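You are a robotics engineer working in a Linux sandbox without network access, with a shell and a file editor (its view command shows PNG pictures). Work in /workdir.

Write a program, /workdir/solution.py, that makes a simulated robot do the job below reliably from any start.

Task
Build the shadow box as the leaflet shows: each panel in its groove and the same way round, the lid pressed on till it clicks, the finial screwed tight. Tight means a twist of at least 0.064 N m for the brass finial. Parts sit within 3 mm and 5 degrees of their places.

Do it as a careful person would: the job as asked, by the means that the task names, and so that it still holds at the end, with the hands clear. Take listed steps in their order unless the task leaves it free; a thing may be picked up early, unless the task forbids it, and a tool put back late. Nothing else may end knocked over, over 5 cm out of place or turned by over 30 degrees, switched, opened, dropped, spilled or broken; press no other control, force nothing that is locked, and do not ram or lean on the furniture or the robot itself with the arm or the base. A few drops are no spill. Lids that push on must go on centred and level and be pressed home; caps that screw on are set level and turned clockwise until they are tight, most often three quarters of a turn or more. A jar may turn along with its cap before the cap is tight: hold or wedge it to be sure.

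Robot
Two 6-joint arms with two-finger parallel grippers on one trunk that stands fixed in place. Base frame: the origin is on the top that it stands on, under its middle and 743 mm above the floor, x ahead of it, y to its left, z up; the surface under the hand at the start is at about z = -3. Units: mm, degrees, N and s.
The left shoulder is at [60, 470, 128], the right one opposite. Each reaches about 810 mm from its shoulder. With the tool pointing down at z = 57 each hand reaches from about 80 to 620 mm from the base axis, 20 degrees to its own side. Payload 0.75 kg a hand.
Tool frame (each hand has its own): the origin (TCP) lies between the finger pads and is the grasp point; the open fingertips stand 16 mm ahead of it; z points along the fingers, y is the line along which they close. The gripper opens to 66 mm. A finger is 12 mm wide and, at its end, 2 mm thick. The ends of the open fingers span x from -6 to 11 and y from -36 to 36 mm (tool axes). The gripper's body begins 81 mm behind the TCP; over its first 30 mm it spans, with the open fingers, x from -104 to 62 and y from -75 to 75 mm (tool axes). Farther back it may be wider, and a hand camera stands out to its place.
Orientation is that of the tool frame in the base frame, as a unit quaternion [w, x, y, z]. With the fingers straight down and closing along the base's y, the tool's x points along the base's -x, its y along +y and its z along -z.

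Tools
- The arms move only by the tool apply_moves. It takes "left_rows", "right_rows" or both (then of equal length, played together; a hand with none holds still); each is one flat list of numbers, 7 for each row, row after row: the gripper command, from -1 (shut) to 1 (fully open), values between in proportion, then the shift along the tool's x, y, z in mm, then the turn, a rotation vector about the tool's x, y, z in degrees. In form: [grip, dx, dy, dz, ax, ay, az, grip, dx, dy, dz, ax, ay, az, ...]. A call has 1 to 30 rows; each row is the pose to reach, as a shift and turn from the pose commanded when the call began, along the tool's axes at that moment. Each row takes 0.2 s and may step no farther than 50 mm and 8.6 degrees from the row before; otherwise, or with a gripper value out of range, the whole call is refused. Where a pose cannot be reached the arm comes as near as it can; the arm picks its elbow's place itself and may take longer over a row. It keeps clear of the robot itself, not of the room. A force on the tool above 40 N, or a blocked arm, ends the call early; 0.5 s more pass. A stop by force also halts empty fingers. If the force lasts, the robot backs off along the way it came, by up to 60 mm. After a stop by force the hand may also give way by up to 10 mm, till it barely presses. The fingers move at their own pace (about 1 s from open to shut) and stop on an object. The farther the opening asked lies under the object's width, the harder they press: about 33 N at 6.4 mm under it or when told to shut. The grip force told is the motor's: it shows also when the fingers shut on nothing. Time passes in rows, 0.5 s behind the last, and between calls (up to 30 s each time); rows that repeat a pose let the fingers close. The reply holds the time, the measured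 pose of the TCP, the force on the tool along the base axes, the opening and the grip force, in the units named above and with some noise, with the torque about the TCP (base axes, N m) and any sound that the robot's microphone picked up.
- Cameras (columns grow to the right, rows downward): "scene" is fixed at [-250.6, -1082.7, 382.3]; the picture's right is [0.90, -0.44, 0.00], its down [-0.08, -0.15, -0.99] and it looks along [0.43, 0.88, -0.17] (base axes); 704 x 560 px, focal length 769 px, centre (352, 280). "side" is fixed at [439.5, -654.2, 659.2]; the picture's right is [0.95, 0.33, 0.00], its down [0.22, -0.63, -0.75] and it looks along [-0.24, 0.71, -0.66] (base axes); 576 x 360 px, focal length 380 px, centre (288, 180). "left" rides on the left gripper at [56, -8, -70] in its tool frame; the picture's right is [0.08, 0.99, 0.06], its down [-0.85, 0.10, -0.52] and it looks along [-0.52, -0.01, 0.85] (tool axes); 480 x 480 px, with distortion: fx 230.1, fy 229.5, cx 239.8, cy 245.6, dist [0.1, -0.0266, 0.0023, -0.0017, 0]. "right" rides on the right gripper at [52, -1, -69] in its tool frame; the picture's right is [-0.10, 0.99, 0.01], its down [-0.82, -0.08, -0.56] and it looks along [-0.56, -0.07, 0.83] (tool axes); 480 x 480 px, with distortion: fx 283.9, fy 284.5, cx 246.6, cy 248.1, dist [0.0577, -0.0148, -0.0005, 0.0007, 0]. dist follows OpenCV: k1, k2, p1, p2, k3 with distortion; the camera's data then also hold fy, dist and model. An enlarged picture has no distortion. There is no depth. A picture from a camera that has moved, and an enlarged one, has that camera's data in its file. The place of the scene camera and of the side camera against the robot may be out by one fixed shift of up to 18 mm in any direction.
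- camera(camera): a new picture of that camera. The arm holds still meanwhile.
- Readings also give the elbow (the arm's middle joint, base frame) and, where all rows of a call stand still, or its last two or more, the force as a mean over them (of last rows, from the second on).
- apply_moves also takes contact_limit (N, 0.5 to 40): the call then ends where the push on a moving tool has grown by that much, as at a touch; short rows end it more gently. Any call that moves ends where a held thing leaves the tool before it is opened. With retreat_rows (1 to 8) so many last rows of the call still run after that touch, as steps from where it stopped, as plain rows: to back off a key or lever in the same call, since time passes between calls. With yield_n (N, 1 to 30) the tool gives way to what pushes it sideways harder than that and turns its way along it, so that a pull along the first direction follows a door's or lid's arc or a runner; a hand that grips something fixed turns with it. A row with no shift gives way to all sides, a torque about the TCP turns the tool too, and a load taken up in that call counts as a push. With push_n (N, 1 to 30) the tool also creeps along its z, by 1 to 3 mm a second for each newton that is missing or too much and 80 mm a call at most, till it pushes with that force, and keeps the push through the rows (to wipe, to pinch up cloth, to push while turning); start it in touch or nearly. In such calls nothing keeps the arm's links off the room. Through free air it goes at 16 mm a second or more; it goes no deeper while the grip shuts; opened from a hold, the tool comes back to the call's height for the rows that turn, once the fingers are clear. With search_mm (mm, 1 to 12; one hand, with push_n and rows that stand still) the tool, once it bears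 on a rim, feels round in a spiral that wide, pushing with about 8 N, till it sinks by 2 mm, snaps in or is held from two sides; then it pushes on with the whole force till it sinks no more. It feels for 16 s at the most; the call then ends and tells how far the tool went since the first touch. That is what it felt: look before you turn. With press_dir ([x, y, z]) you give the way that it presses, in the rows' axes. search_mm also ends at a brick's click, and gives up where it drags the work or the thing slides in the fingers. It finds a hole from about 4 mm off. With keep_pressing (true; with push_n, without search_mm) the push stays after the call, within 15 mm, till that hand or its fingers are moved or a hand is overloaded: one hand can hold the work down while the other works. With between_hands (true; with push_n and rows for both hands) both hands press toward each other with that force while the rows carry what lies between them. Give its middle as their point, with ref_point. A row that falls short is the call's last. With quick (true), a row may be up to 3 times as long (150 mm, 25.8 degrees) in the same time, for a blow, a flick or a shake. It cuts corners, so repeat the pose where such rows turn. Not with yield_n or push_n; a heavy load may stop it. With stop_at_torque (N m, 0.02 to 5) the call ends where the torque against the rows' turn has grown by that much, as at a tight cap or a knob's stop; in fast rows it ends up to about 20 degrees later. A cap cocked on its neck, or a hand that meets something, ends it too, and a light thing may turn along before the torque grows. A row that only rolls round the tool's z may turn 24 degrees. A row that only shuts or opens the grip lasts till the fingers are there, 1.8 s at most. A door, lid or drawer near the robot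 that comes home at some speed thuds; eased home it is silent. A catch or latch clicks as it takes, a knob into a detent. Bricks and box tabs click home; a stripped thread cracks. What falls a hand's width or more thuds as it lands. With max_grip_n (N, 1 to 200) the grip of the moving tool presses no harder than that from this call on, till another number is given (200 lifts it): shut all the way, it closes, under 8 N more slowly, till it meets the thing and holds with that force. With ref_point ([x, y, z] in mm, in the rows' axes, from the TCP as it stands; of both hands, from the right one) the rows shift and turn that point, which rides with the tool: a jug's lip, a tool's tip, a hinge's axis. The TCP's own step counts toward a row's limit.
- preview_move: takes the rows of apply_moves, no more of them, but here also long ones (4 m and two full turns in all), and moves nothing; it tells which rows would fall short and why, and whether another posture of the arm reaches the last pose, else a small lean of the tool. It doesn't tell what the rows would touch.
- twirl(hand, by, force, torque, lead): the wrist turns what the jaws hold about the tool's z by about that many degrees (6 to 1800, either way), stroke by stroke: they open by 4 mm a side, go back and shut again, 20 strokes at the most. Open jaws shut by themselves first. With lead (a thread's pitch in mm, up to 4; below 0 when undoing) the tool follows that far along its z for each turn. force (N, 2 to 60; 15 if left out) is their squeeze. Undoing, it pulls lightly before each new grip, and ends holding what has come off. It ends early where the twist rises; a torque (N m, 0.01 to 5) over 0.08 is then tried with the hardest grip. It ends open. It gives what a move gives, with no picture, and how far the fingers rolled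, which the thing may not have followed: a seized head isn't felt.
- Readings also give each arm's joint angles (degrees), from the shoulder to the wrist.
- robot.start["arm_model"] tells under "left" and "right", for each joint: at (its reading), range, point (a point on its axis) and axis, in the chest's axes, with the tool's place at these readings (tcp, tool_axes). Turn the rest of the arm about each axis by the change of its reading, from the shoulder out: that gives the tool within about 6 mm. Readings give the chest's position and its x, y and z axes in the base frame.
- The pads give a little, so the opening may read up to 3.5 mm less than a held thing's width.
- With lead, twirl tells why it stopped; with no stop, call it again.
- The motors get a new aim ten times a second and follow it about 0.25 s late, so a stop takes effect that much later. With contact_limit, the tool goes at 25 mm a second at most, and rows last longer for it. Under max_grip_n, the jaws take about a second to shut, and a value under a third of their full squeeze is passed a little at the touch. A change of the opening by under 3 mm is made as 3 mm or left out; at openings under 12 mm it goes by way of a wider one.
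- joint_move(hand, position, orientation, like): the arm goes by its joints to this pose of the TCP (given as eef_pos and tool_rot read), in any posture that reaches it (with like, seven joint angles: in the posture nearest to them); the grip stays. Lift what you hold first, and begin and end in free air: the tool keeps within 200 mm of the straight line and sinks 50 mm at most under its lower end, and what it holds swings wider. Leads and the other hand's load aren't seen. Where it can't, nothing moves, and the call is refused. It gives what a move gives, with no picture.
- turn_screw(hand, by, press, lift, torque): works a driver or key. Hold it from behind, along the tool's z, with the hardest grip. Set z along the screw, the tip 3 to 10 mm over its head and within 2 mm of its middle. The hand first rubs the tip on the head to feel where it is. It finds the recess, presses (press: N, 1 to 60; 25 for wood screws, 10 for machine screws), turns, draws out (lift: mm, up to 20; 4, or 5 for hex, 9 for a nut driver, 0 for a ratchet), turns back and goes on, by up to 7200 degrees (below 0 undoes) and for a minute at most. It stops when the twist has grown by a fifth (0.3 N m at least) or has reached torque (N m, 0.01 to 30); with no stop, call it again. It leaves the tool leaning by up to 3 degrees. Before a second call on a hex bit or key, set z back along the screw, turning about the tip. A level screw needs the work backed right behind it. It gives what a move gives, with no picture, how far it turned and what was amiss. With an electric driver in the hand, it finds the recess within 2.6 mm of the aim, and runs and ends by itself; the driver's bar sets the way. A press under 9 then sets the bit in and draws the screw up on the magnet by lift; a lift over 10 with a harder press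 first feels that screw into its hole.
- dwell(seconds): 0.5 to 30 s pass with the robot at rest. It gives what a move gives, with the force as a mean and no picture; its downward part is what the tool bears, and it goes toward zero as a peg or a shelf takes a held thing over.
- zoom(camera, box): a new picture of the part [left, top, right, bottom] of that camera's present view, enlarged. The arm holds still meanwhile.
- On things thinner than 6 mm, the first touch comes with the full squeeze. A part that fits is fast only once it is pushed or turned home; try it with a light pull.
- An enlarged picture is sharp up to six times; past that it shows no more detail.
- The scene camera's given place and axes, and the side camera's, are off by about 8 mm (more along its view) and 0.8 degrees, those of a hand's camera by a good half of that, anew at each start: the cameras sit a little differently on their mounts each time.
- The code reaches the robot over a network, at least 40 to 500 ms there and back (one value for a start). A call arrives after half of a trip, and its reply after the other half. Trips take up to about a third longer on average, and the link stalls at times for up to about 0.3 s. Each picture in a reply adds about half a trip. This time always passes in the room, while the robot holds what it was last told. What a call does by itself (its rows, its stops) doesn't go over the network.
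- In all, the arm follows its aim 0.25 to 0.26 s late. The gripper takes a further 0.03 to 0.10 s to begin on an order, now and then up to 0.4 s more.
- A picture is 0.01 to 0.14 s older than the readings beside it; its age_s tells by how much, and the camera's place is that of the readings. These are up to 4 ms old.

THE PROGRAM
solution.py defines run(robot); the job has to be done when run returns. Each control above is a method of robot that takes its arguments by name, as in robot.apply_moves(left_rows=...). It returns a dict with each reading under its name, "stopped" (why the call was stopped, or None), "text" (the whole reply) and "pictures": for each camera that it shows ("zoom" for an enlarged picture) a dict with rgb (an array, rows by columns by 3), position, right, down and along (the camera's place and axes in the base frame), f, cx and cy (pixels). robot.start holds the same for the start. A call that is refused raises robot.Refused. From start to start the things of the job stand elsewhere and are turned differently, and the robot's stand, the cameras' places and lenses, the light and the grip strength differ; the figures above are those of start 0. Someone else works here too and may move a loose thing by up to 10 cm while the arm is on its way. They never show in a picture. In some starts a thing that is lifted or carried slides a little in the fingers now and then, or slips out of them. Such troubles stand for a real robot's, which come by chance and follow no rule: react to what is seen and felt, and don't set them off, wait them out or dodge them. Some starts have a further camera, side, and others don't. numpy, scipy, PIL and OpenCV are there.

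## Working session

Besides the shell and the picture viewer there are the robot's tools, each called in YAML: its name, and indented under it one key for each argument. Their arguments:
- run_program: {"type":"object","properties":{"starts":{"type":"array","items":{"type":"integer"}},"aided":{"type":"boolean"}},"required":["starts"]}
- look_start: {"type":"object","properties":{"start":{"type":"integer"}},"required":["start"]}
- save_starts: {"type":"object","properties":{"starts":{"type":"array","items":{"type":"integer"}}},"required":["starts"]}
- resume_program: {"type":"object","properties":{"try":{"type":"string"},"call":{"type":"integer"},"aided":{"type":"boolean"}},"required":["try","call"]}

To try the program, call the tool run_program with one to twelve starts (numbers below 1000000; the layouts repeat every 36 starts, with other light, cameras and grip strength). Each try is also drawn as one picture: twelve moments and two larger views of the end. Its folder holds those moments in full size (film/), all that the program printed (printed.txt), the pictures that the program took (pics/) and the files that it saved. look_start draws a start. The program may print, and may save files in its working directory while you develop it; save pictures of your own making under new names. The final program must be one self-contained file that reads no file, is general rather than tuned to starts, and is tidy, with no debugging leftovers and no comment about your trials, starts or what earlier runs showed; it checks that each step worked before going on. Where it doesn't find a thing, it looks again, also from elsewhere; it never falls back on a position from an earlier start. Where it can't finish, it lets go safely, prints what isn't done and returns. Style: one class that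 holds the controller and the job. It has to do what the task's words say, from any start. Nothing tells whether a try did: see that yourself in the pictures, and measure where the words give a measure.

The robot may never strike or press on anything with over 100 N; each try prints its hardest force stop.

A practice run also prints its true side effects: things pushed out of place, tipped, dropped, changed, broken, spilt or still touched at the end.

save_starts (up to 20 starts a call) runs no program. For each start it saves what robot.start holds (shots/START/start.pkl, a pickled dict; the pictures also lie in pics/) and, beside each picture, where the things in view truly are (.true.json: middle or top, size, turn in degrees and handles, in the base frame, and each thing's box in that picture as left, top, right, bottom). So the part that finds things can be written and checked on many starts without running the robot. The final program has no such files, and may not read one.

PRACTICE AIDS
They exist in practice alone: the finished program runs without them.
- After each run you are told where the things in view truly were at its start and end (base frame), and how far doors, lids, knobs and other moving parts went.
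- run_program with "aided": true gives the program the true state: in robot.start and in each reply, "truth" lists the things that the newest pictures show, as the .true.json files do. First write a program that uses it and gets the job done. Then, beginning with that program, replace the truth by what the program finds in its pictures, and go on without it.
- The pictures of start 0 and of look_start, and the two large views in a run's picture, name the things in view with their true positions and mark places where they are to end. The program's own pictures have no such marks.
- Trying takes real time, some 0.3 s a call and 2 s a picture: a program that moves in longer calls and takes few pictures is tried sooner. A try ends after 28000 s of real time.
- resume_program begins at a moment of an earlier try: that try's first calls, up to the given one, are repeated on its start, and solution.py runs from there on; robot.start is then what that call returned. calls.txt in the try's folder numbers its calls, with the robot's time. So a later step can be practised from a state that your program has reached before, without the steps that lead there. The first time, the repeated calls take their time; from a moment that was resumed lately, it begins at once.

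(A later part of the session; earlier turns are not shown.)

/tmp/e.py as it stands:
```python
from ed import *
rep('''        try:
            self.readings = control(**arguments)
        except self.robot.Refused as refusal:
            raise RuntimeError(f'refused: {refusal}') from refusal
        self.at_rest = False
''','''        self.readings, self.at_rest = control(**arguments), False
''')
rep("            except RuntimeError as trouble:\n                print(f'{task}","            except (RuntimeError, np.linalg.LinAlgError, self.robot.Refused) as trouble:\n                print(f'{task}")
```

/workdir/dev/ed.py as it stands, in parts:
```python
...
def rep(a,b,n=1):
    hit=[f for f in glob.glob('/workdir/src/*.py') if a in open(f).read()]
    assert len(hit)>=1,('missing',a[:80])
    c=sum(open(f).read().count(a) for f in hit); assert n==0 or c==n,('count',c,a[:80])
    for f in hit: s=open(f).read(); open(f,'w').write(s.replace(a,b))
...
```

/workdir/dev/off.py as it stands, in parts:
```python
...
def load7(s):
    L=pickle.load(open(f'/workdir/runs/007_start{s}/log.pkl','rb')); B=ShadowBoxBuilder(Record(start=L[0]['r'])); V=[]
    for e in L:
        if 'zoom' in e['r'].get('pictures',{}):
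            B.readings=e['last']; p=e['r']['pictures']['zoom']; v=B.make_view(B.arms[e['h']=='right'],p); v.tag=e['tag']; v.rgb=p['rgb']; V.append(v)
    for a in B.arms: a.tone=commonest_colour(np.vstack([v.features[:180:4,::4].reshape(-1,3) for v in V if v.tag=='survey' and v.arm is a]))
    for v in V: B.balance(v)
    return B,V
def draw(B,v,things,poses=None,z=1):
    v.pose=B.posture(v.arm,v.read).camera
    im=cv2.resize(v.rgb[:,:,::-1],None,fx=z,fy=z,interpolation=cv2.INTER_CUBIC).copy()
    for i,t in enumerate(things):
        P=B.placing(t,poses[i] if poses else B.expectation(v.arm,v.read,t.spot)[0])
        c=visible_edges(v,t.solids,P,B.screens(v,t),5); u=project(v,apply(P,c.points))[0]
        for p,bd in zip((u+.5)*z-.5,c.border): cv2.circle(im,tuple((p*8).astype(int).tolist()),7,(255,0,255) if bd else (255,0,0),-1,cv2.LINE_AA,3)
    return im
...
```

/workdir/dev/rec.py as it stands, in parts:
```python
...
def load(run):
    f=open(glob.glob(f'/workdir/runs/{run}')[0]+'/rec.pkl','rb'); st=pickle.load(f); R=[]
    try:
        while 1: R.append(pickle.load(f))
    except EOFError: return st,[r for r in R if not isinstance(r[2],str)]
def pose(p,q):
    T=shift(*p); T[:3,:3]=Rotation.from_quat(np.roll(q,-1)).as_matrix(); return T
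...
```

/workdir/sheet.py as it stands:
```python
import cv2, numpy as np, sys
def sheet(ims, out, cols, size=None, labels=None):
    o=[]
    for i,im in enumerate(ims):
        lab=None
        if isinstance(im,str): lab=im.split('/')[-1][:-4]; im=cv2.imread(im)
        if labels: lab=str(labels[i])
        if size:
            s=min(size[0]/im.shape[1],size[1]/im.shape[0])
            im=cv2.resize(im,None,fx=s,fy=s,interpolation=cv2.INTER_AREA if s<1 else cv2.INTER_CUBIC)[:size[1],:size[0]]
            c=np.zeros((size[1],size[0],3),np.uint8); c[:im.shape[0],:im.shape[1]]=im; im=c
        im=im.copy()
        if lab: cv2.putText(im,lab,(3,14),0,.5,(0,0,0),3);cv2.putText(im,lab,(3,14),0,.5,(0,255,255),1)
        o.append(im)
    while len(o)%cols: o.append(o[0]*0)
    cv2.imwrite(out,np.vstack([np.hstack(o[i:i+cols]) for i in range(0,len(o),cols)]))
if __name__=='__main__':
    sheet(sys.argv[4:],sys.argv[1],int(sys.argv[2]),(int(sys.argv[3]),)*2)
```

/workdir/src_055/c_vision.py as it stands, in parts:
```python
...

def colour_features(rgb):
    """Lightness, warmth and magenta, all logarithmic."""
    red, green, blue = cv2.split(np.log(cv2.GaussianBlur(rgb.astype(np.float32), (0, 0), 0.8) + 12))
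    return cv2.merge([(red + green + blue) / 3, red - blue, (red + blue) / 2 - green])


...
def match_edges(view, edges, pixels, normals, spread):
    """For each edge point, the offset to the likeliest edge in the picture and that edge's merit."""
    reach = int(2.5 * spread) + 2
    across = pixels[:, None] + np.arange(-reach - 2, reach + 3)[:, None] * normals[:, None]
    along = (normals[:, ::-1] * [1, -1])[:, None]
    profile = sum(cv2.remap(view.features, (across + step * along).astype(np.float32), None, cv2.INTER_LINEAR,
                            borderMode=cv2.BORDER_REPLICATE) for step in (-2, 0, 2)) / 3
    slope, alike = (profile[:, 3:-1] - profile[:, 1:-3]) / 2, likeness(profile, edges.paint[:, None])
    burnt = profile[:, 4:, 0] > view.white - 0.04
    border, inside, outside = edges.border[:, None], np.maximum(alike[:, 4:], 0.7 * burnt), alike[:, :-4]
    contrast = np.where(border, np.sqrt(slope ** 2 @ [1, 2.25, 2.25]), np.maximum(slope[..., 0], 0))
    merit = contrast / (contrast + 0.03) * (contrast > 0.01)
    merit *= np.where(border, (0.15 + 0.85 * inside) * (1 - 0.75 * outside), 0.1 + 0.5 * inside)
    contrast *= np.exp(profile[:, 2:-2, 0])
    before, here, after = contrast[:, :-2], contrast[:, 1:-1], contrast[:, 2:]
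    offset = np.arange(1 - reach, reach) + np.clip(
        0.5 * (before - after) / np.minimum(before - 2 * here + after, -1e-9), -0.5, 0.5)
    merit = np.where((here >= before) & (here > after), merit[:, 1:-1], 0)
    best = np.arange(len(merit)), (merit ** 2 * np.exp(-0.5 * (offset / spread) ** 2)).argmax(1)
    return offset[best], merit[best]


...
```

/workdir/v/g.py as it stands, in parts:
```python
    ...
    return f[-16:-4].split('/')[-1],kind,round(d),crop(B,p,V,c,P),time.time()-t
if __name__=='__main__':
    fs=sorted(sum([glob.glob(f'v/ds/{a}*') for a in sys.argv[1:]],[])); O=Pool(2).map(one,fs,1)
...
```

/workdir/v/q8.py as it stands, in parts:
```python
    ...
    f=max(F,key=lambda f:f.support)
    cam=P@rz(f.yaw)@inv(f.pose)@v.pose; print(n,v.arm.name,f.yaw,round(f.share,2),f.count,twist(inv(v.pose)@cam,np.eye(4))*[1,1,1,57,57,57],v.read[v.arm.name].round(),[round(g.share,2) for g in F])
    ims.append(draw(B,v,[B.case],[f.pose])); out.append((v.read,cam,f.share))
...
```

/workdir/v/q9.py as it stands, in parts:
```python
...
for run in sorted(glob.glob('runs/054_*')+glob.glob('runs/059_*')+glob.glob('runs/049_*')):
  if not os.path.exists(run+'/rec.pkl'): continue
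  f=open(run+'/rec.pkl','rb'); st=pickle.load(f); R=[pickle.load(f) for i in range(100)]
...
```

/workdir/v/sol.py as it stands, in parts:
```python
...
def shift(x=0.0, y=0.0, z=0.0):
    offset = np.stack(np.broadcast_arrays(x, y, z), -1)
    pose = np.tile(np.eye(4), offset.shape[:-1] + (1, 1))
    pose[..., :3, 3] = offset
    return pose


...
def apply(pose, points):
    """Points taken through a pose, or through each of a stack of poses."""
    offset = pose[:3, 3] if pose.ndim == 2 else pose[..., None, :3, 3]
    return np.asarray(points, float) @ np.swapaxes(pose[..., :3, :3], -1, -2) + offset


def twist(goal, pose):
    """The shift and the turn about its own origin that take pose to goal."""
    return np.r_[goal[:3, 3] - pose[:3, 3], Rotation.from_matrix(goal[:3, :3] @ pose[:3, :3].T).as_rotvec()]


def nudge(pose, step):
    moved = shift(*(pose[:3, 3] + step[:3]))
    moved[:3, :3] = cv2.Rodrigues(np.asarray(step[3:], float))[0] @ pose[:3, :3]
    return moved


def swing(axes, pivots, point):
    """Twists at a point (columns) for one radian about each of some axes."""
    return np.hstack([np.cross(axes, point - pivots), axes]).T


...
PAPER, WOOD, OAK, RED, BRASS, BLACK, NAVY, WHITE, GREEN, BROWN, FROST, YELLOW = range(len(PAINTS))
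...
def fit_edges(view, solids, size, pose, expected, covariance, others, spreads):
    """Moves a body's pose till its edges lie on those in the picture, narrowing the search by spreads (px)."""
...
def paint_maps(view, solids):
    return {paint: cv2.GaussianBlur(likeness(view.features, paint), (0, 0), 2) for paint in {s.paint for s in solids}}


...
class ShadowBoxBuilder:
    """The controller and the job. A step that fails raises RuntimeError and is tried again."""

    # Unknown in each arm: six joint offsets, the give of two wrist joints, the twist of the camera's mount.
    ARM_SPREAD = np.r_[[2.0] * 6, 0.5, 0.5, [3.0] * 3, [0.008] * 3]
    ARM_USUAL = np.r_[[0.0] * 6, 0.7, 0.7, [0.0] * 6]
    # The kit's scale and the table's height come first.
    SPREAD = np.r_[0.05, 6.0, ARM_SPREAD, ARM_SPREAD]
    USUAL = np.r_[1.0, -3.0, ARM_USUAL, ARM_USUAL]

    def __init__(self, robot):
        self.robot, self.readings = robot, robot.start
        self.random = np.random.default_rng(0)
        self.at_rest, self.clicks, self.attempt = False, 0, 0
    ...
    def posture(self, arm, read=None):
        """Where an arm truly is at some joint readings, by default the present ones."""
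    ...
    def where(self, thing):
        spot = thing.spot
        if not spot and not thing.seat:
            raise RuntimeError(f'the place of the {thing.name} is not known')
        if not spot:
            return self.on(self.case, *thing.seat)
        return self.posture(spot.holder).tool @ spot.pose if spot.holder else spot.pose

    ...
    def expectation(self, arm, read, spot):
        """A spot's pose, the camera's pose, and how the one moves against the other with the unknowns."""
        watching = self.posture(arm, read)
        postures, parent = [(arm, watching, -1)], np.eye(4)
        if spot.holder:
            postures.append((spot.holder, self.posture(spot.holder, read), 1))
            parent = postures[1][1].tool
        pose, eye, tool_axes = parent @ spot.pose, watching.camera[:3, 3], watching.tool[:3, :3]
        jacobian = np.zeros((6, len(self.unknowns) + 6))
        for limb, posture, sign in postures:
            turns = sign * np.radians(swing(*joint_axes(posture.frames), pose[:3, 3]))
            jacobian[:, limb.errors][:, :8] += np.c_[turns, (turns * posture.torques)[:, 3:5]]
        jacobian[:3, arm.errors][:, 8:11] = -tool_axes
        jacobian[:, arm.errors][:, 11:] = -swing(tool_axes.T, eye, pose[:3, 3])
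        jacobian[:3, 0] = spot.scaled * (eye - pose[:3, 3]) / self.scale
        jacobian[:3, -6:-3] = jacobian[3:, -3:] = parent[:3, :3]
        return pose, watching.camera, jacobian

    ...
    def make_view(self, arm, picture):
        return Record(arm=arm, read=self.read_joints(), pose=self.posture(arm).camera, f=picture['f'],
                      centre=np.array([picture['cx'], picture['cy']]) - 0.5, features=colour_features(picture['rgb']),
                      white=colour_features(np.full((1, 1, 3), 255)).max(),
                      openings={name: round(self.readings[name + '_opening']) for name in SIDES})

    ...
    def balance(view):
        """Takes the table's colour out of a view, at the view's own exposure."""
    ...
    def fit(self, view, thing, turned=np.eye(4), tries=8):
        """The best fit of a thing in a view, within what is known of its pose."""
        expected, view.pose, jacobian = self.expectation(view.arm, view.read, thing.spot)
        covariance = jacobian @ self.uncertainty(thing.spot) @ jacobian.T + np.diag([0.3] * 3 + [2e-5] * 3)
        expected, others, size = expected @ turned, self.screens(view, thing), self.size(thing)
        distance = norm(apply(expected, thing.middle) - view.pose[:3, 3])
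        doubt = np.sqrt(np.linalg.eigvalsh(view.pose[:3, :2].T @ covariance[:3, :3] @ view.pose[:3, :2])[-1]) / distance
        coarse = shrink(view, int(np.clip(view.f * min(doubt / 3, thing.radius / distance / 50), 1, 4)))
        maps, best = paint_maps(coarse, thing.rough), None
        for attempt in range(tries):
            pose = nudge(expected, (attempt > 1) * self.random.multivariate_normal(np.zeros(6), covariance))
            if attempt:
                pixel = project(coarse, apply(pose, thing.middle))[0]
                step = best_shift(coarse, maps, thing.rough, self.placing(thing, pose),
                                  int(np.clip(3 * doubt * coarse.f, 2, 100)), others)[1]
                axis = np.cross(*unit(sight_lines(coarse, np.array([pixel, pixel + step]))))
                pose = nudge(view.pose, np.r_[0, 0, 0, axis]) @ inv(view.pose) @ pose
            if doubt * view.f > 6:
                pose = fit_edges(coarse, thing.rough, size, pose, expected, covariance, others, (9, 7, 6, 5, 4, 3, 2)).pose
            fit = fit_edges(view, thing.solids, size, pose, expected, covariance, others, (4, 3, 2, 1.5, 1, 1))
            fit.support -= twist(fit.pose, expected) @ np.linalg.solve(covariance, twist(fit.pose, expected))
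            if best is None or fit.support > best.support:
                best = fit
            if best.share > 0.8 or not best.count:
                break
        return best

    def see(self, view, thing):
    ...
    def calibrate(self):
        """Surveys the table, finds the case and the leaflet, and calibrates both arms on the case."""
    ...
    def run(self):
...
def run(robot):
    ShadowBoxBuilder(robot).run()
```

```bash
cd /workdir; cp -r src src_059; python - <<'E'
p='/workdir/src/c_vision.py'; s=open(p).read()
a='''    burnt = profile[:, 4:, 0] > view.white - 0.04
    border, inside, outside = edges.border[:, None], np.maximum(alike[:, 4:], 0.7 * burnt), alike[:, :-4]
'''
b='''    # Pale wood that faces the light shows as plain white.
    burnt = profile[..., 0] > np.minimum(view.white - 0.04, np.where(edges.paint == WOOD, BT, 1))[:, None]
    inside, outside = np.maximum(alike, 0.7 * burnt)[:, 4:], np.maximum(alike, BO * burnt * (edges.paint == WOOD)[:, None])[:, :-4]
    border = edges.border[:, None]
'''
assert a in s; s=s.replace(a,b).replace("def colour_features","BT,BO=0.15,0.7\ndef colour_features",1); open(p,'w').write(s)
E
sed -i 's/\[round(g.share,2) for g in F\]/np.array([g.share for g in F])/' v/q8.py; ./py v/q8.py
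```

```text
[181.0, 95.0, 118.0] [-4.0, 114.0] 159.0
left [ 5.31 -0.03  0.01]
right [ 5.49 -0.06 -0.01]
14 left 0 0.86 331 [-1.88  5.74 16.78  3.5   5.49 -1.37] [-59.  -4.  76.  -8.  95.  30.] [0.86 0.62 0.85 0.62 0.86 0.62 0.86 0.62 0.86 0.62]
17 left 0 0.87 302 [-8.15  6.02 15.14 -2.36  5.23 -0.47] [-68. -18.  92.  16.  87. -41.] [0.87 0.57 0.87 0.58 0.87 0.57 0.86 0.57 0.87 0.56]
36 left 0 0.58 473 [ 7.13 15.88 23.78 -1.53  1.32 -2.42] [ -18.   -8.  120.  -56.   70. -105.] [0.44 0.35 0.58 0.36 0.58 0.45 0.58 0.39 0.57 0.36]
47 left 0 0.85 367 [ 0.71 -2.08 15.05  0.58 -1.87 -2.9 ] [-54. -16. 111. -14.  56. 164.] [0.85 0.31 0.84 0.44 0.84 0.44 0.84 0.27 0.47 0.27]
52 left 0 0.89 601 [-5.32 -2.27 23.6  -2.03 -1.12 -5.21] [ -24.    7.   94.  -45.   83. -163.] [0.55 0.34 0.89 0.34 0.89 0.34 0.89 0.41 0.89 0.44]
57 left 0 0.57 592 [  8.11   1.88 -12.73   3.57   2.04  -1.17] [-100.  -15.  126.   51.   66.   87.] [0.57 0.34 0.56 0.34 0.56 0.35 0.56 0.35 0.57 0.36]
62 left 0 0.8 684 [-2.7   7.92 25.85 -2.92 -0.77 -2.4 ] [ -18.  -31.  152.  -83.   50. -138.] [0.46 0.3  0.8  0.42 0.8  0.44 0.41 0.43 0.8  0.42]
65 left 0 0.78 707 [-2.41 -5.56 14.78 -1.71 -1.16 -5.25] [ -58.    6.   75.   -7.   88. -163.] [0.39 0.45 0.38 0.29 0.78 0.24 0.78 0.24 0.78 0.26]
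68 left 0 0.87 803 [ 8.95 -7.19 14.56 -0.62  3.37  1.1 ] [-30. -23. 139. -71.  39. -33.] [0.62 0.61 0.62 0.61 0.87 0.61 0.87 0.61 0.87 0.61]
```

```bash
cd /workdir; cat > v/q10.py <<'E'
from off import *
import rec
from scipy.optimize import least_squares
st,R=rec.load('059_start245'); B=ShadowBoxBuilder(Record(start=st)); a=B.arms[0]
D=[d for d in pickle.load(open('v/q8.pkl','rb')) if d[2]>.7]
def res(x):
    B.unknowns[a.errors]=x[:14]
    r=[twist(nudge(c,np.r_[x[14:17],0,0,0]),B.posture(a,rd).camera)*[1,1,1,200,200,200] for rd,c,_ in D]
    return np.r_[np.ravel(r),x[:14]/np.r_[1,.5,.5,4,4,4,.2,.2,15,15,15,.008,.008,.008],x[14:]/1.5]
o=least_squares(res,np.zeros(17)); print(o.x,a.mount[:3,:3].T@o.x[8:11]); print(o.fun[:6*len(D)].reshape(-1,6))
E
./py v/q10.py; sed -n 252,291p src/e_motion.py; cat src/i_run.py
```

```text
[-1.21  0.72 -0.07  4.85 -0.05 -4.79  0.01  0.1  -7.76 -0.93  6.89 -0.    0.01 -0.    3.47  5.08 -0.63] [-0.43  2.57 10.09]
[[-0.39 -0.9   0.65  0.92 -0.1   0.37]
 [-1.15 -0.32  1.19  0.95 -0.1   0.52]
 [ 1.24 -0.12 -0.15  0.17  0.72  0.11]
 [-0.14 -0.27  0.52 -0.14 -0.67  0.08]
 [-0.23 -0.35 -0.19 -0.17 -1.51  0.51]
 [-0.26 -0.   -0.93  0.49  0.27  0.62]
 [-0.6  -0.3  -0.8   0.1  -0.78  1.32]]
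    def look(self, arm, target, toward, distance, radius=1e3, past=(), fresh=False):
        """Takes a hand's camera to about a distance from a target, in about a direction, and gives its view.

        The things in past may lie in the line of sight. With fresh, postures unlike earlier ones are preferred.
        """
        count, uniform = 5000, self.random.uniform
        toward = unit(np.asarray(toward, float))
        lines = unit(toward + self.random.normal(size=(count, 3)) * uniform(0, 0.7, (count, 1)))
        far, aside = uniform(0.85, 1.35, count), uniform(-14, 14, count)
        tools = (shift(*target) @ rz(np.degrees(np.arctan2(lines[:, 1], lines[:, 0]))) @ ry(angle(lines, UP))
                 @ shift(z=far * distance) @ DOWN @ rz(uniform(0, 360, count)) @ rx(-21) @ ry(aside) @ inv(arm.mount))
        q = solve_joints(arm.shoulder, tools)
        cost = angle(lines, toward) + 40 * np.abs(far - 1) + 0.2 * np.abs(aside)
        if fresh:
            earlier = np.array([s.read[arm.name] for s in self.sightings if s.arm is arm] + [self.posture(arm).q])
            cost -= 0.5 * norm((q[:, None] - earlier) * [1, 1, 1, 1, 1, 0.6], axis=2).min(1)
        else:
            cost += 0.03 * norm(q - self.posture(arm).q, axis=1) + 12 * (tools @ arm.mount)[:, 2, 1]
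        order = np.argsort(cost)
        order = order[within_limits(q[order])]
        for batch in np.array_split(order, len(order) // 150 + 1) if len(order) else ():
            sight = target + lines[batch, None] * np.linspace(40, distance * 0.8, 7)[:, None]
            hidden = np.maximum(20 - self.room(sight, past, arm).min(1), 0)
            fine = self.clearance(arm, q[batch]) > 25
            if fine.any():
                self.travel(arm, tools[batch[fine][(cost[batch] + hidden)[fine].argmin()]])
                if 'leant' not in self.readings['text']:
                    return self.snap(arm, target, radius)
                self.park(arm)
        raise RuntimeError(f'the {arm.name} arm has nowhere to look from')

    def look_at(self, arm, thing, toward, slack=0.0, **options):
        return self.look(arm, self.middle(thing), toward, 150 + 1.2 * thing.radius, thing.radius + 20 + slack,
                         self.things, **options)

    def nearest_arm(self, point):
        """The arm on that side of the table, unless it holds something."""
        arm = self.arms[int(point[1] < 0)]
        return self.other(arm) if self.held(arm) else arm

    # ------------------------------------------------------------------------------------ all of it

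    def clear_hands(self, keep=()):
        """Takes both hands out of the work and parks them. They put down what they hold, but for the things to keep."""
        for arm in self.arms:
            thing, opening = self.held(arm), self.readings[arm.name + '_opening']
            if arm.at_work:
                self.relax(arm)
            if arm.opening == 0 and (not thing or thing.seat or opening < EMPTY):
                self.let_go(arm, min(opening + NARROW, 66), 0)
            for _ in range(6):
                if arm.at_work and self.clearance(arm, self.posture(arm).q)[0] < 15:
                    self.withdraw(arm, 25 * (UP if self.held(arm) else -self.aimed(arm)[:3, 2]))
        for arm in sorted(self.arms, key=lambda a: bool(self.held(a))):
            thing = self.held(arm)
            if thing and not any(thing is other for other in keep):
                self.set_down(arm, self.bed_for(thing) if thing.name in PANELS else thing.taken.pose)
            self.park(arm)

    def recover(self, thing):
        """After a failure, clears the hands and finds the case and the thing at hand again."""
        self.clear_hands([*self.panels, self.lid])
        if not thing:
            return
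        for part in self.things:
            if part.seat:
                part.spot = None
        if self.case.spot:
            self.renew(self.case)
        arm = self.nearest_arm(self.random.normal(size=2))
        if not (self.case.spot and self.see(self.look_at(arm, self.case, (0, 0.8 * arm.side, 1), 20), self.case)):
            self.find(self.case)
        if thing is self.case or thing.seat or self.holder(thing):
            pass
        elif thing.name in PANELS:
            self.find_again(thing)
        else:
            self.find(thing)
        for arm in self.arms:
            self.park(arm)

    def achieve(self, task, step, thing):
        """Runs a step till it works, a few times at most. Tells whether it did."""
        for self.attempt in range(10):
            try:
                if self.attempt:
                    self.recover(thing)
                step()
                return True
            except (RuntimeError, np.linalg.LinAlgError, self.robot.Refused) as trouble:
                print(f'{task}: {trouble}')
        return False

    def run(self):
        steps = [('find the case', self.calibrate, None), ('find the parts', self.find_parts, None),
                 ('bring the case within reach', self.place_case, self.case),
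                 *[(f'fit the {panel.name}', partial(self.fit_panel, panel), panel) for panel in self.panels],
                 ('press the lid on', self.fit_lid, self.lid), ('check the lid', self.check_lid, self.lid),
                 ('set the finial on', self.fit_finial, self.finial),
                 ('screw the finial tight', self.screw_finial, self.finial)]
        while steps and self.achieve(*steps[0]):
            steps.pop(0)
        self.achieve('clear the hands', self.clear_hands, None)
        print('Not done: ' + ', '.join(step[0] for step in steps) if steps else 'The shadow box is built.')


def run(robot):
    ShadowBoxBuilder(robot).run()
```

```bash
cd /workdir; ls runs | awk -F_ '{print $1}' | uniq -c | awk '$1>3' | tr '\n' ' '; cat > dev/recal.py <<'E'
"replays calibrate on recorded views: recal.py 'python to exec' runs..."
from off import *
import os
from multiprocessing import Pool
cv2.setNumThreads(1)
exec(sys.argv[1])
def head(run,n=140):
    f=open(run+'/rec.pkl','rb'); st=pickle.load(f); R=[]
    try:
        while len(R)<n:
            r=pickle.load(f)
            if not isinstance(r[2],str): R.append(r)
    except EOFError: pass
    return st,R
class Re(ShadowBoxBuilder):
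    def dbg(s,*a): pass
    slide=grip=travel=park=lambda s,*a,**k: None
    def snap(s,arm,*a,**k):
        n=s.Z.pop(0); nm,kw,o=s.R[n]; assert kw['camera']==arm.name
        s.readings=[r[2] for r in s.R[:n] if r[0]!='zoom'][-1]; p=dict(o['pictures']['zoom']); p['rgb']=cv2.imdecode(p['rgb'],1)
        v=s.make_view(arm,p); v.rgb=p['rgb']; v.id=n+1
        return v if arm.tone is None else s.balance(v)
    look_at=snap
    def fit(s,*a,**k): s.lastfit=super().fit(*a,**k); return s.lastfit
    def see(s,v,t):
        ok=super().see(v,t); s.L.append((t.name,v.id,v.arm.name[0],s.lastfit.share,s.lastfit.count,ok)); return ok
def one(run):
    st,R=head(run); B=Re(Record(start=st)); B.R=R; B.Z=[i for i,r in enumerate(R) if r[0]=='zoom']; B.L=[]; t=time.process_time(); err=''
    try: B.calibrate()
    except (RuntimeError,AssertionError,IndexError) as e: err=repr(e)
    C=[l for l in B.L if l[0]=='case' and l[4]>150]; sh=np.array([l[3] for l in C]); mf=[s.misfit for s in B.sightings]
    bad=' '.join(f'{l[1]}{l[2]}:{l[3]:.2f}' for l in C if l[3]<.72)
    return f"{run[-12:]} mean {sh.mean():.3f} misfit {np.mean(mf):.1f} {max(mf):.0f} cpu {time.process_time()-t:.0f} {bad} {err}",sh,mf,B.unknowns
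if __name__=='__main__':
    runs=sorted(sum([glob.glob('/workdir/runs/'+r) for r in sys.argv[2:]],[]))
    O=Pool(2).map(one,runs,1)
    for o in O: print(o[0])
    sh=np.concatenate([o[1] for o in O]); print('ALL',sh.mean().round(4),(sh<.72).sum(),(sh<.58).sum(),len(sh),'misfit',np.mean(np.concatenate([o[2] for o in O])).round(2))
E
time ./py dev/recal.py 'BT,BO=9,0' '059_*' '054_*'
```

```text
      4 006      12 007      12 030      10 039       9 040      12 042       6 046      12 047      12 049      12 054       8 059 054_start228 mean 0.947 misfit 3.1 12 cpu 19  
054_start229 mean 0.933 misfit 3.5 63 cpu 24  
054_start230 mean 0.921 misfit 9.8 131 cpu 27  
054_start231 mean 0.916 misfit 1.9 11 cpu 26  
054_start232 mean 0.914 misfit 2.5 7 cpu 30  
054_start233 mean 0.894 misfit 1.8 10 cpu 29  
054_start234 mean 0.916 misfit 1.9 6 cpu 24  
054_start235 mean 0.864 misfit 0.9 2 cpu 12  AssertionError()
054_start236 mean 0.925 misfit 2.1 14 cpu 28  
054_start237 mean 0.914 misfit 2.3 7 cpu 26  
054_start238 mean 0.815 misfit 5.1 29 cpu 34 29r:0.47 40l:0.62 37l:0.54 45l:0.58 
054_start239 mean 0.914 misfit 1.6 6 cpu 20 44r:0.69 
059_start240 mean 0.879 misfit 1.3 4 cpu 28  
059_start241 mean 0.914 misfit 2.3 10 cpu 30  
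059_start242 mean 0.915 misfit 2.2 9 cpu 27  
059_start243 mean 0.917 misfit 2.2 12 cpu 28  
059_start244 mean 0.950 misfit 2.3 8 cpu 28  
059_start245 mean 0.863 misfit 2.0 8 cpu 24  AssertionError()
059_start246 mean 0.898 misfit 2.5 12 cpu 28  
059_start247 mean 0.913 misfit 2.1 6 cpu 29  
ALL 0.9088 5 2 454 misfit 2.72
real	4m29.247s
user	8m39.741s
sys	0m1.433s
```

```bash
cd /workdir; time ./py dev/recal.py 'BT,BO=0.13,0.7' '059_*' '054_*'
```

```text
054_start228 mean 0.947 misfit 3.1 12 cpu 19  
054_start229 mean 0.933 misfit 3.5 63 cpu 24  
054_start230 mean 0.921 misfit 9.8 131 cpu 27  
054_start231 mean 0.916 misfit 1.9 11 cpu 25  
054_start232 mean 0.914 misfit 2.5 7 cpu 29  
054_start233 mean 0.894 misfit 1.8 10 cpu 28  
054_start234 mean 0.916 misfit 1.9 6 cpu 25  
054_start235 mean 0.864 misfit 0.9 2 cpu 12  AssertionError()
054_start236 mean 0.925 misfit 2.1 14 cpu 28  
054_start237 mean 0.914 misfit 2.3 7 cpu 25  
054_start238 mean 0.815 misfit 5.1 29 cpu 33 29r:0.47 40l:0.62 37l:0.54 45l:0.58 
054_start239 mean 0.914 misfit 1.6 6 cpu 19 44r:0.69 
059_start240 mean 0.879 misfit 1.3 4 cpu 28  
059_start241 mean 0.914 misfit 2.3 10 cpu 30  
059_start242 mean 0.915 misfit 2.2 9 cpu 27  
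059_start243 mean 0.917 misfit 2.2 12 cpu 28  
059_start244 mean 0.950 misfit 2.3 8 cpu 28  
059_start245 mean 0.863 misfit 2.0 8 cpu 24  AssertionError()
059_start246 mean 0.898 misfit 2.5 12 cpu 27  
059_start247 mean 0.913 misfit 2.1 6 cpu 29  
ALL 0.9088 5 2 454 misfit 2.72
real	4m23.508s
user	8m35.112s
sys	0m1.667s
```

```bash
cd /workdir; sed -i 's/^exec(sys.argv\[1\])/import off; exec(sys.argv[1],off.__dict__)/' dev/recal.py; time ./py dev/recal.py 'BT,BO=9,0' '059_*' '054_*'; head -50 runs/054_start235/log.txt | cut -c1-100 | grep -v " see "
```

```text
054_start228 mean 0.946 misfit 3.1 12 cpu 19  
054_start229 mean 0.932 misfit 3.5 63 cpu 24  
054_start230 mean 0.919 misfit 9.8 131 cpu 29  
054_start231 mean 0.914 misfit 1.9 11 cpu 25  
054_start232 mean 0.913 misfit 2.5 7 cpu 28  
054_start233 mean 0.888 misfit 1.7 10 cpu 29  
054_start234 mean 0.915 misfit 1.9 6 cpu 26  
054_start235 mean 0.864 misfit 3.2 16 cpu 30 54r:0.55 
054_start236 mean 0.924 misfit 2.1 14 cpu 30  
054_start237 mean 0.913 misfit 2.3 7 cpu 26  
054_start238 mean 0.719 misfit 16.5 126 cpu 34 29r:0.48 40l:0.63 37l:0.54 45l:0.59 55r:0.66 49l:0.54 15l:0.60 62l:0.46 67l:0.62 72l:0.61 
054_start239 mean 0.915 misfit 1.6 6 cpu 20 44r:0.70 
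059_start240 mean 0.873 misfit 1.3 4 cpu 28  
059_start241 mean 0.914 misfit 2.3 10 cpu 29  
059_start242 mean 0.915 misfit 2.1 9 cpu 27  
059_start243 mean 0.918 misfit 2.2 12 cpu 29  
059_start244 mean 0.949 misfit 2.3 9 cpu 28  
059_start245 mean 0.607 misfit 1.5 4 cpu 29 17l:0.51 14l:0.65 14l:0.65 17l:0.63 36l:0.38 47l:0.51 52l:0.44 57l:0.54 62l:0.33 65l:0.45 68l:0.39 RuntimeError('the case was not seen well enough')
059_start246 mean 0.894 misfit 2.5 12 cpu 27  
059_start247 mean 0.913 misfit 2.1 6 cpu 29  
ALL 0.8929 23 13 475 misfit 3.26
[0 t0] > calibrate cpu 0 scale 1.0000
[34 t48] > find case cpu 0 scale 1.0000
[34 t48] > find leaflet cpu 12 scale 0.9858
[55 t98] > find case cpu 15 scale 1.0000
[55 t98]   MISS 54 r case 0.55 487 [0. 0. 0. 0. 0. 0.]
[104 t216] > find_parts cpu 33 scale 0.9856
[104 t216] > find lid cpu 33 scale 0.9856
[104 t216]   MISS 10 l lid 0.00 0 [0. 0. 0. 0. 0. 0.]
[104 t216]   MISS 13 l lid 0.00 0 [0. 0. 0. 0. 0. 0.]
[104 t216]   MISS 16 l lid 0.00 0 [0. 0. 0. 0. 0. 0.]
[104 t216]   MISS 19 l lid 0.00 0 [0. 0. 0. 0. 0. 0.]
[104 t216]   MISS 30 r lid 0.00 0 [0. 0. 0. 0. 0. 0.]
[104 t216]   MISS 33 r lid 0.00 0 [0. 0. 0. 0. 0. 0.]
[104 t216]   MISS 48 l lid 0.00 0 [0. 0. 0. 0. 0. 0.]
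[104 t216] > find left board cpu 39 scale 0.9857
real	4m49.236s
user	9m6.971s
sys	0m1.514s
```

```bash
cd /workdir; python - <<'E'
p='dev/recal.py'; s=open(p).read()
s=s.replace("s.lastfit.count,ok)); return ok","""s.lastfit.count,ok))
        if ok: s.sightings[-1].id=(t.name,v.id)
        if t.name=='case' and s.lastfit.share<.72 and s.lastfit.count>150 or ok and s.sightings[-1].misfit>40: cv2.imwrite(f'/workdir/v/rc/{s.run}_{v.id}.png',draw(s,v,[t],[s.lastfit.pose]) if not ok else draw(s,v,[t]))
        return ok""").replace("B.R=R;","B.R=R; B.run=run[-3:];").replace("{max(mf):.0f} cpu","{max(mf):.0f} {B.sightings[np.argmax(mf)].id if max(mf)>25 else ''} cpu").replace("err=repr(e)","err=repr(e)+str(B.L[-1:])")
open(p,'w').write(s)
E
mkdir -p v/rc; time ./py dev/recal.py '' '054_*23[0589]' '054_*229' '059_*245'; ls v/rc
```

```text
054_start229 mean 0.933 misfit 3.5 63 ('leaflet', 29) cpu 23  
054_start230 mean 0.921 misfit 9.8 131 ('case', 89) cpu 27  
054_start235 mean 0.864 misfit 0.9 2  cpu 11  AssertionError()[('leaflet', 10, 'l', np.float64(0.7633167069783038), 73, True)]
054_start238 mean 0.815 misfit 5.1 29 ('case', 108) cpu 32 29r:0.47 40l:0.62 37l:0.54 45l:0.58 
054_start239 mean 0.914 misfit 1.6 6  cpu 19 44r:0.69 
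059_start245 mean 0.863 misfit 2.0 8  cpu 23  AssertionError()[('case', 68, 'l', np.float64(0.885109592051969), 788, True)]
ALL 0.8912 5 2 112 misfit 4.16
230_89.png
238_29.png
238_37.png
238_40.png
238_45.png
239_44.png
real	1m18.807s
user	2m16.053s
sys	0m0.878s
```

```bash
cd /workdir; head -20 runs/054_start235/log.txt | cut -c1-100; python - <<'E'
import cv2,glob,sys
sys.path.append('/workdir')
from sheet import sheet
F=sorted(glob.glob('v/rc/*')); sheet([cv2.imread(f) for f in F],'v/a.png',3,(480,480),[f[5:] for f in F])
E
```

```text
[0 t0] > calibrate cpu 0 scale 1.0000
[34 t48] > find case cpu 0 scale 1.0000
[34 t48]   see 16 l case 0.84 361 [ 0.3 -0.  -0.  -0.   0.  -0.7] misfit 0.05
[34 t48]   see 19 l case 0.88 306 [ 0.2 -5.5 -2.  -0.  -0.   1. ] misfit 0.42
[34 t48]   see 30 r case 0.86 215 [-1.3 -3.3 -1.7  0.   0.  -0.3] misfit 0.47
[34 t48]   see 24 r case 0.87 202 [2.  1.1 1.7 0.  0.  0.5] misfit 0.31
[34 t48]   see 10 l case 0.87 198 [ 2.  -0.2  1.2 -0.   0.  -0.1] misfit 0.22
[34 t48]   see 13 l case 0.83 172 [-0.  -0.6 -0.7 -0.   0.  -0. ] misfit 0.29
[34 t48]   see 27 r case 0.87 122 [ 0.3 -0.7  0.2 -0.  -0.   0. ] misfit 0.27
[34 t48]   see 33 r case 0.89 154 [-1.1 -0.3 -1.   0.  -0.  -0.1] misfit 0.16
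[34 t48] > find leaflet cpu 12 scale 0.9858
[45 t75]   see 39 l leaflet 0.90 365 [ 0.9 -0.3  0.6  0.   0.  -0. ] misfit 1.48
[45 t75]   see 42 l leaflet 0.86 322 [-0.2 -1.7  3.   0.   0.  -0. ] misfit 8.38
[45 t75]   see 45 l leaflet 0.81 357 [-0.7 -0.5 -0.1 -0.   0.  -0. ] misfit 4.39
[55 t98] > find case cpu 15 scale 1.0000
[55 t98]   see 48 l case 0.94 490 [ 0.1 -2.  -1.4 -0.   0.   0.7] misfit 2.43
[55 t98]   see 16 l case 0.84 361 [ 1.6  7.1 -2.1  0.  -0.   0. ] misfit 0.58
[55 t98]   see 19 l case 0.88 308 [ 0.7 -0.8  0.3 -0.  -0.  -0.1] misfit 0.89
[55 t98]   MISS 54 r case 0.55 487 [0. 0. 0. 0. 0. 0.]
[55 t98]   see 30 r case 0.86 216 [-3.7 -2.2 -0.5  0.   0.  -0.6] misfit 0.65
```

View /workdir/v/a.png

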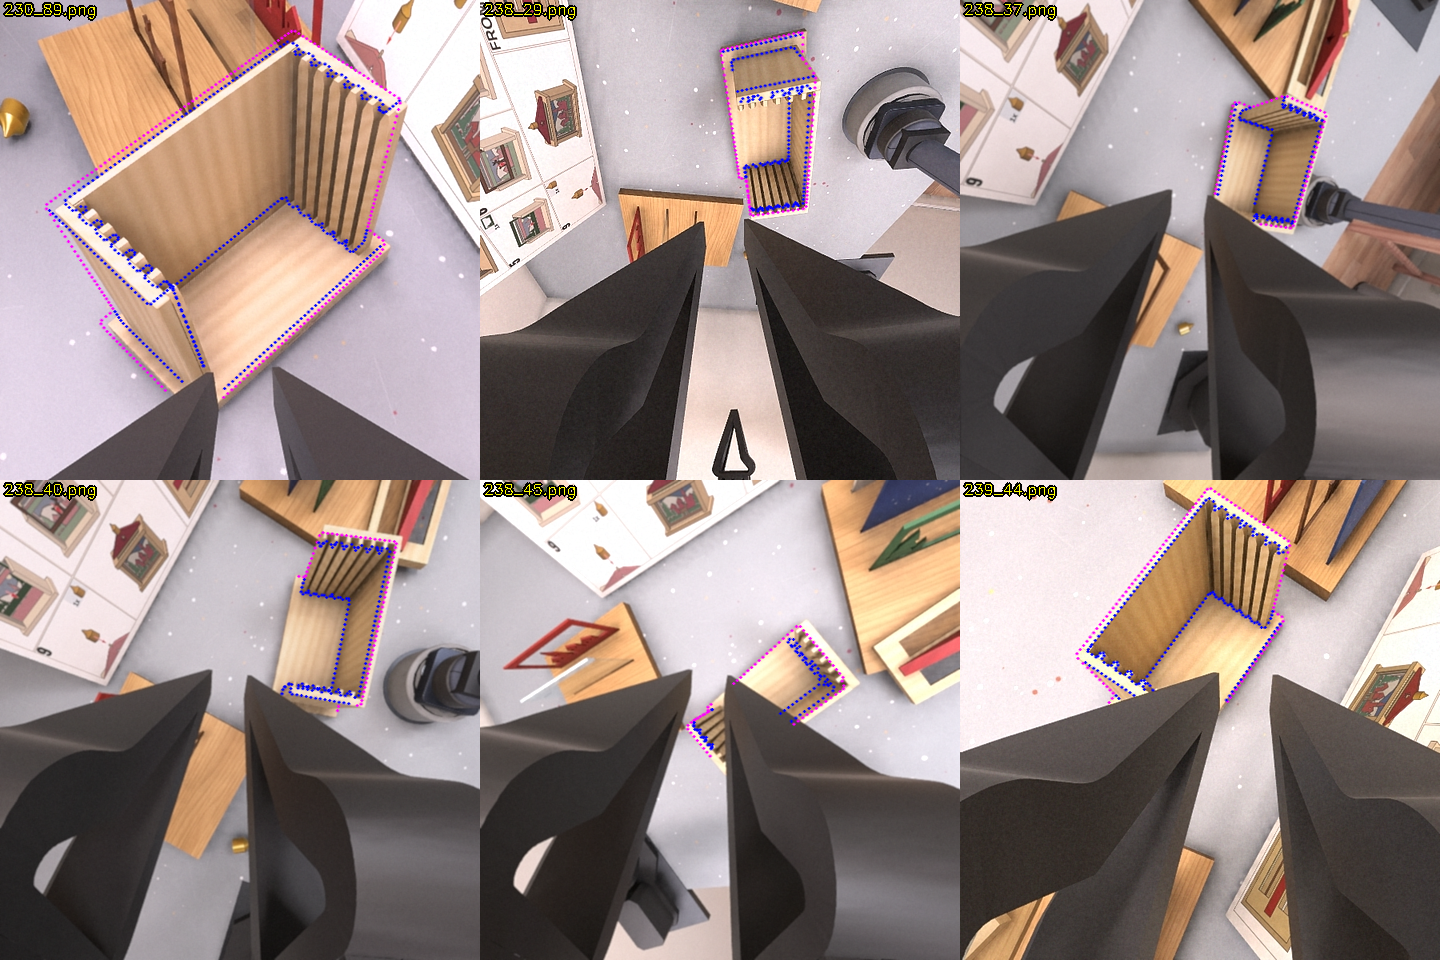

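```bash
cd /workdir; grep -n "joint_errors\|\.torques\|weight_torques\|arm.errors\|\.errors" src/*.py | cut -c1-190; grep -n "def weight_torques" -A14 src/a_geometry.py; cat dev/ed.py; cat v/e.py | head -5
```

```text
src/a_geometry.py:141:def weight_torques(frames):
src/d_estimate.py:93:    def joint_errors(self, arm, torques):
src/d_estimate.py:94:        errors = self.unknowns[arm.errors]
src/d_estimate.py:100:        torques = weight_torques(links(arm.shoulder, q))
src/d_estimate.py:101:        q = q + self.joint_errors(arm, torques)
src/d_estimate.py:104:                      camera=frames[5] @ nudge(arm.mount, self.unknowns[arm.errors][8:]))
src/d_estimate.py:156:            jacobian[:, limb.errors][:, :8] += np.c_[turns, (turns * posture.torques)[:, 3:5]]
src/d_estimate.py:157:        jacobian[:3, arm.errors][:, 8:11] = -tool_axes
src/d_estimate.py:158:        jacobian[:, arm.errors][:, 11:] = -swing(tool_axes.T, eye, pose[:3, 3])
src/e_motion.py:40:            return distances(apply(links(arm.shoulder, q - self.unknowns[arm.errors][:6])[5], hand), base).min(1)
src/e_motion.py:99:        torques = weight_torques(links(arm.shoulder, q))
src/e_motion.py:100:        return q - self.joint_errors(arm, torques) + SAG * torques + FRICTION * arm.way
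141:def weight_torques(frames):
142-    axes, pivots = joint_axes(frames)
143-    torques = np.zeros(6)
144-    for link, kg, middle in (1, 0.8, (30, 0, 150)), (2, 0.75, (0, 0, 150)), (5, 0.9, (-8, 0, -110)):
145-        torques[:link + 1] -= 9.8e-3 * kg * swing(axes, pivots, apply(frames[link], middle))[2, :link + 1]
146-    return torques
147-
148-
149-def arm_balls(frames, opening, tips=True):
150-    """Balls (middles, radii) that cover an arm, with or without its fingertips. Those of the hand come last."""
151-    hand = [(0, 0, -150, 38), (0, 0, -100, 35), (48, 0, -88, 30), (-78, 0, -110, 36), (-40, 0, -130, 35)]
152-    for side in 1, -1:
153-        hand += [(0, 50 * side, -100, 30)]
154-        hand += [(x, side * (opening / 2 + y), z, r) for x, y, z, r in
155-                 [(0, 18, -50, 24)] + [(0, 11, -20, 14), (2, 5, 0, 8), (2, 2, 11, 5)] * tips]
import glob,re
def rep(a,b,n=1):
    hit=[f for f in glob.glob('/workdir/src/*.py') if a in open(f).read()]
    assert len(hit)>=1,('missing',a[:80])
    c=sum(open(f).read().count(a) for f in hit); assert n==0 or c==n,('count',c,a[:80])
    for f in hit: s=open(f).read(); open(f,'w').write(s.replace(a,b))
def fn(name,new):
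    "replace a def (top level or method) by new text"
    for f in sorted(glob.glob('/workdir/src/[a-y]*.py')):
        s=open(f).read(); m=re.search(r'^( {0,4})def '+name+r'\(.*\n(?:(?:\1 .*)?\n)*',s,re.M)
        if m:
            old=m.group(0); tail=old[len(old.rstrip('\n')):]
            open(f,'w').write(s.replace(old,new.strip('\n')+tail if new else '')); return
    raise Exception('missing '+name)
from ed import *
fn('drag','''    def drag(self, panel):
        """Slides a lying panel by two fingertips on its face, round the other things, to where its edges can be had."""
        middle, normal, holds = self.middle(panel), self.random.normal, self.holds((0, 0.6), 0, 45, 16)
        arm, rim = self.nearest_arm(middle), apply(self.placing(panel), panel_rim(0)) + 4 * UP
```

```bash
cd /workdir; cat > v/e.py <<'E'
from ed import *
rep("camera=frames[5] @ nudge(arm.mount, self.unknowns[arm.errors][8:]))","camera=frames[5] @ arm.mount @ nudge(np.eye(4), self.unknowns[arm.errors][8:]))")
rep("pose, eye, tool_axes = parent @ spot.pose, watching.camera[:3, 3], watching.tool[:3, :3]","pose, eye, axes = parent @ spot.pose, watching.camera[:3, 3], watching.camera[:3, :3]")
rep("-tool_axes\n","-axes\n"); rep("swing(tool_axes.T","swing(axes.T")
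rep("np.r_[[2.0] * 6, 0.5, 0.5, [3.0] * 3, [0.008] * 3]","np.r_[1.2, 0.7, 0.7, 2.5, 2.0, 2.5, 0.25, 0.25, 4.0, 4.0, 7.0, [0.008] * 3]")
rep("np.r_[[0.0] * 6, 0.7, 0.7, [0.0] * 6]","np.zeros(14)")
rep('''            fit = fit_edges(view, thing.solids, size, pose, expected, covariance, others, (4, 3, 2, 1.5, 1, 1))
            fit.support -= twist(fit.pose, expected) @ np.linalg.solve(covariance, twist(fit.pose, expected))
            if best is None or fit.support > best.support:
                best = fit
            if best.share > 0.8 or not best.count:
                break
        return best
''','''            fits.append(refined(pose))
            # An outline easily comes to rest on the inner edge of a pale rim, and so too far away.
            if 0.4 < fits[-1].share < 0.8 and thing is self.case:
                line = view.pose[:3, 3] - apply(fits[-1].pose, thing.middle)
                fits += [refined(shift(*share * line) @ fits[-1].pose) for share in (0.03, 0.06)]
            best = max(fits, key=lambda fit: fit.support)
            if best.share > 0.8 or not best.count:
                break
        return best
''')
rep('''        maps, best = paint_maps(coarse, thing.rough), None
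''','''        maps, fits = paint_maps(coarse, thing.rough), []

        def refined(start):
            fit = fit_edges(view, thing.solids, size, start, expected, covariance, others, (4, 3, 2, 1.5, 1, 1))
            fit.support -= twist(fit.pose, expected) @ np.linalg.solve(covariance, twist(fit.pose, expected))
            return fit

''')
E
./py v/e.py; rm v/rc/*; time ./py dev/recal.py '' '059_*' '054_*'
```

```text
054_start228 mean 0.948 misfit 3.1 13  cpu 22  
054_start229 mean 0.935 misfit 1.3 4  cpu 26  
054_start230 mean 0.919 misfit 9.7 131 ('case', 89) cpu 34  
054_start231 mean 0.915 misfit 1.6 11  cpu 28  
054_start232 mean 0.908 misfit 8.7 75 ('leaflet', 9) cpu 32  
054_start233 mean 0.894 misfit 1.7 9  cpu 34  
054_start234 mean 0.915 misfit 1.8 6  cpu 32  
054_start235 mean 0.863 misfit 1.3 4  cpu 16  AssertionError()[('leaflet', 10, 'l', np.float64(0.5748127316367673), 29, True)]
054_start236 mean 0.924 misfit 2.0 15  cpu 41  
054_start237 mean 0.916 misfit 2.3 7  cpu 31  
054_start238 mean 0.621 misfit 2.5 9  cpu 15 29r:0.60 15l:0.65 AssertionError()[('leaflet', 9, 'l', np.float64(0.05578190631103288), 51, False)]
054_start239 mean 0.915 misfit 1.6 6  cpu 25 44r:0.68 
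059_start240 mean 0.880 misfit 1.4 4  cpu 36  
059_start241 mean 0.914 misfit 2.2 9  cpu 34  
059_start242 mean 0.915 misfit 2.0 8  cpu 29  
059_start243 mean 0.919 misfit 2.2 13  cpu 36  
059_start244 mean 0.950 misfit 2.4 11  cpu 34  
059_start245 mean 0.866 misfit 1.8 7  cpu 28  AssertionError()[('case', 68, 'l', np.float64(0.8873544043229642), 788, True)]
059_start246 mean 0.905 misfit 2.6 15  cpu 34  
059_start247 mean 0.912 misfit 2.1 6  cpu 36  
ALL 0.9121 3 0 434 misfit 2.76
real	5m10.874s
user	10m1.520s
sys	0m1.433s
```

```bash
cd /workdir; time ./py dev/recal.py 'ShadowBoxBuilder.SPREAD[[8,9,22,23]]=0.001' '059_*' '054_*' | cut -c1-110
```

```text
054_start228 mean 0.948 misfit 3.2 13  cpu 23  
054_start229 mean 0.935 misfit 1.5 5  cpu 28  
054_start230 mean 0.895 misfit 3.2 13  cpu 35 89r:0.24 
054_start231 mean 0.914 misfit 1.7 13  cpu 31  
054_start232 mean 0.909 misfit 9.0 78 ('leaflet', 9) cpu 32  
054_start233 mean 0.896 misfit 1.8 9  cpu 33  
054_start234 mean 0.916 misfit 2.1 6  cpu 32  
054_start235 mean 0.862 misfit 1.3 4  cpu 16  AssertionError()[('leaflet', 10, 'l', np.float64(0.5667463818142
054_start236 mean 0.924 misfit 2.0 14  cpu 41  
054_start237 mean 0.915 misfit 2.6 6  cpu 30  
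054_start238 mean 0.617 misfit 2.5 10  cpu 15 29r:0.60 15l:0.64 AssertionError()[('leaflet', 9, 'l', np.float6
054_start239 mean 0.915 misfit 1.6 6  cpu 25 44r:0.68 
059_start240 mean 0.880 misfit 1.6 5  cpu 38  
059_start241 mean 0.914 misfit 2.5 9  cpu 35  
059_start242 mean 0.915 misfit 2.0 8  cpu 29  
059_start243 mean 0.918 misfit 2.8 19  cpu 36  
059_start244 mean 0.950 misfit 2.5 11  cpu 33  
059_start245 mean 0.865 misfit 2.1 8  cpu 28  AssertionError()[('case', 68, 'l', np.float64(0.8858679914845764
059_start246 mean 0.909 misfit 2.7 16  cpu 30  
059_start247 mean 0.911 misfit 2.3 6  cpu 35  
ALL 0.9109 4 1 433 misfit 2.56
real	5m15.795s
user	10m6.718s
sys	0m1.446s
```

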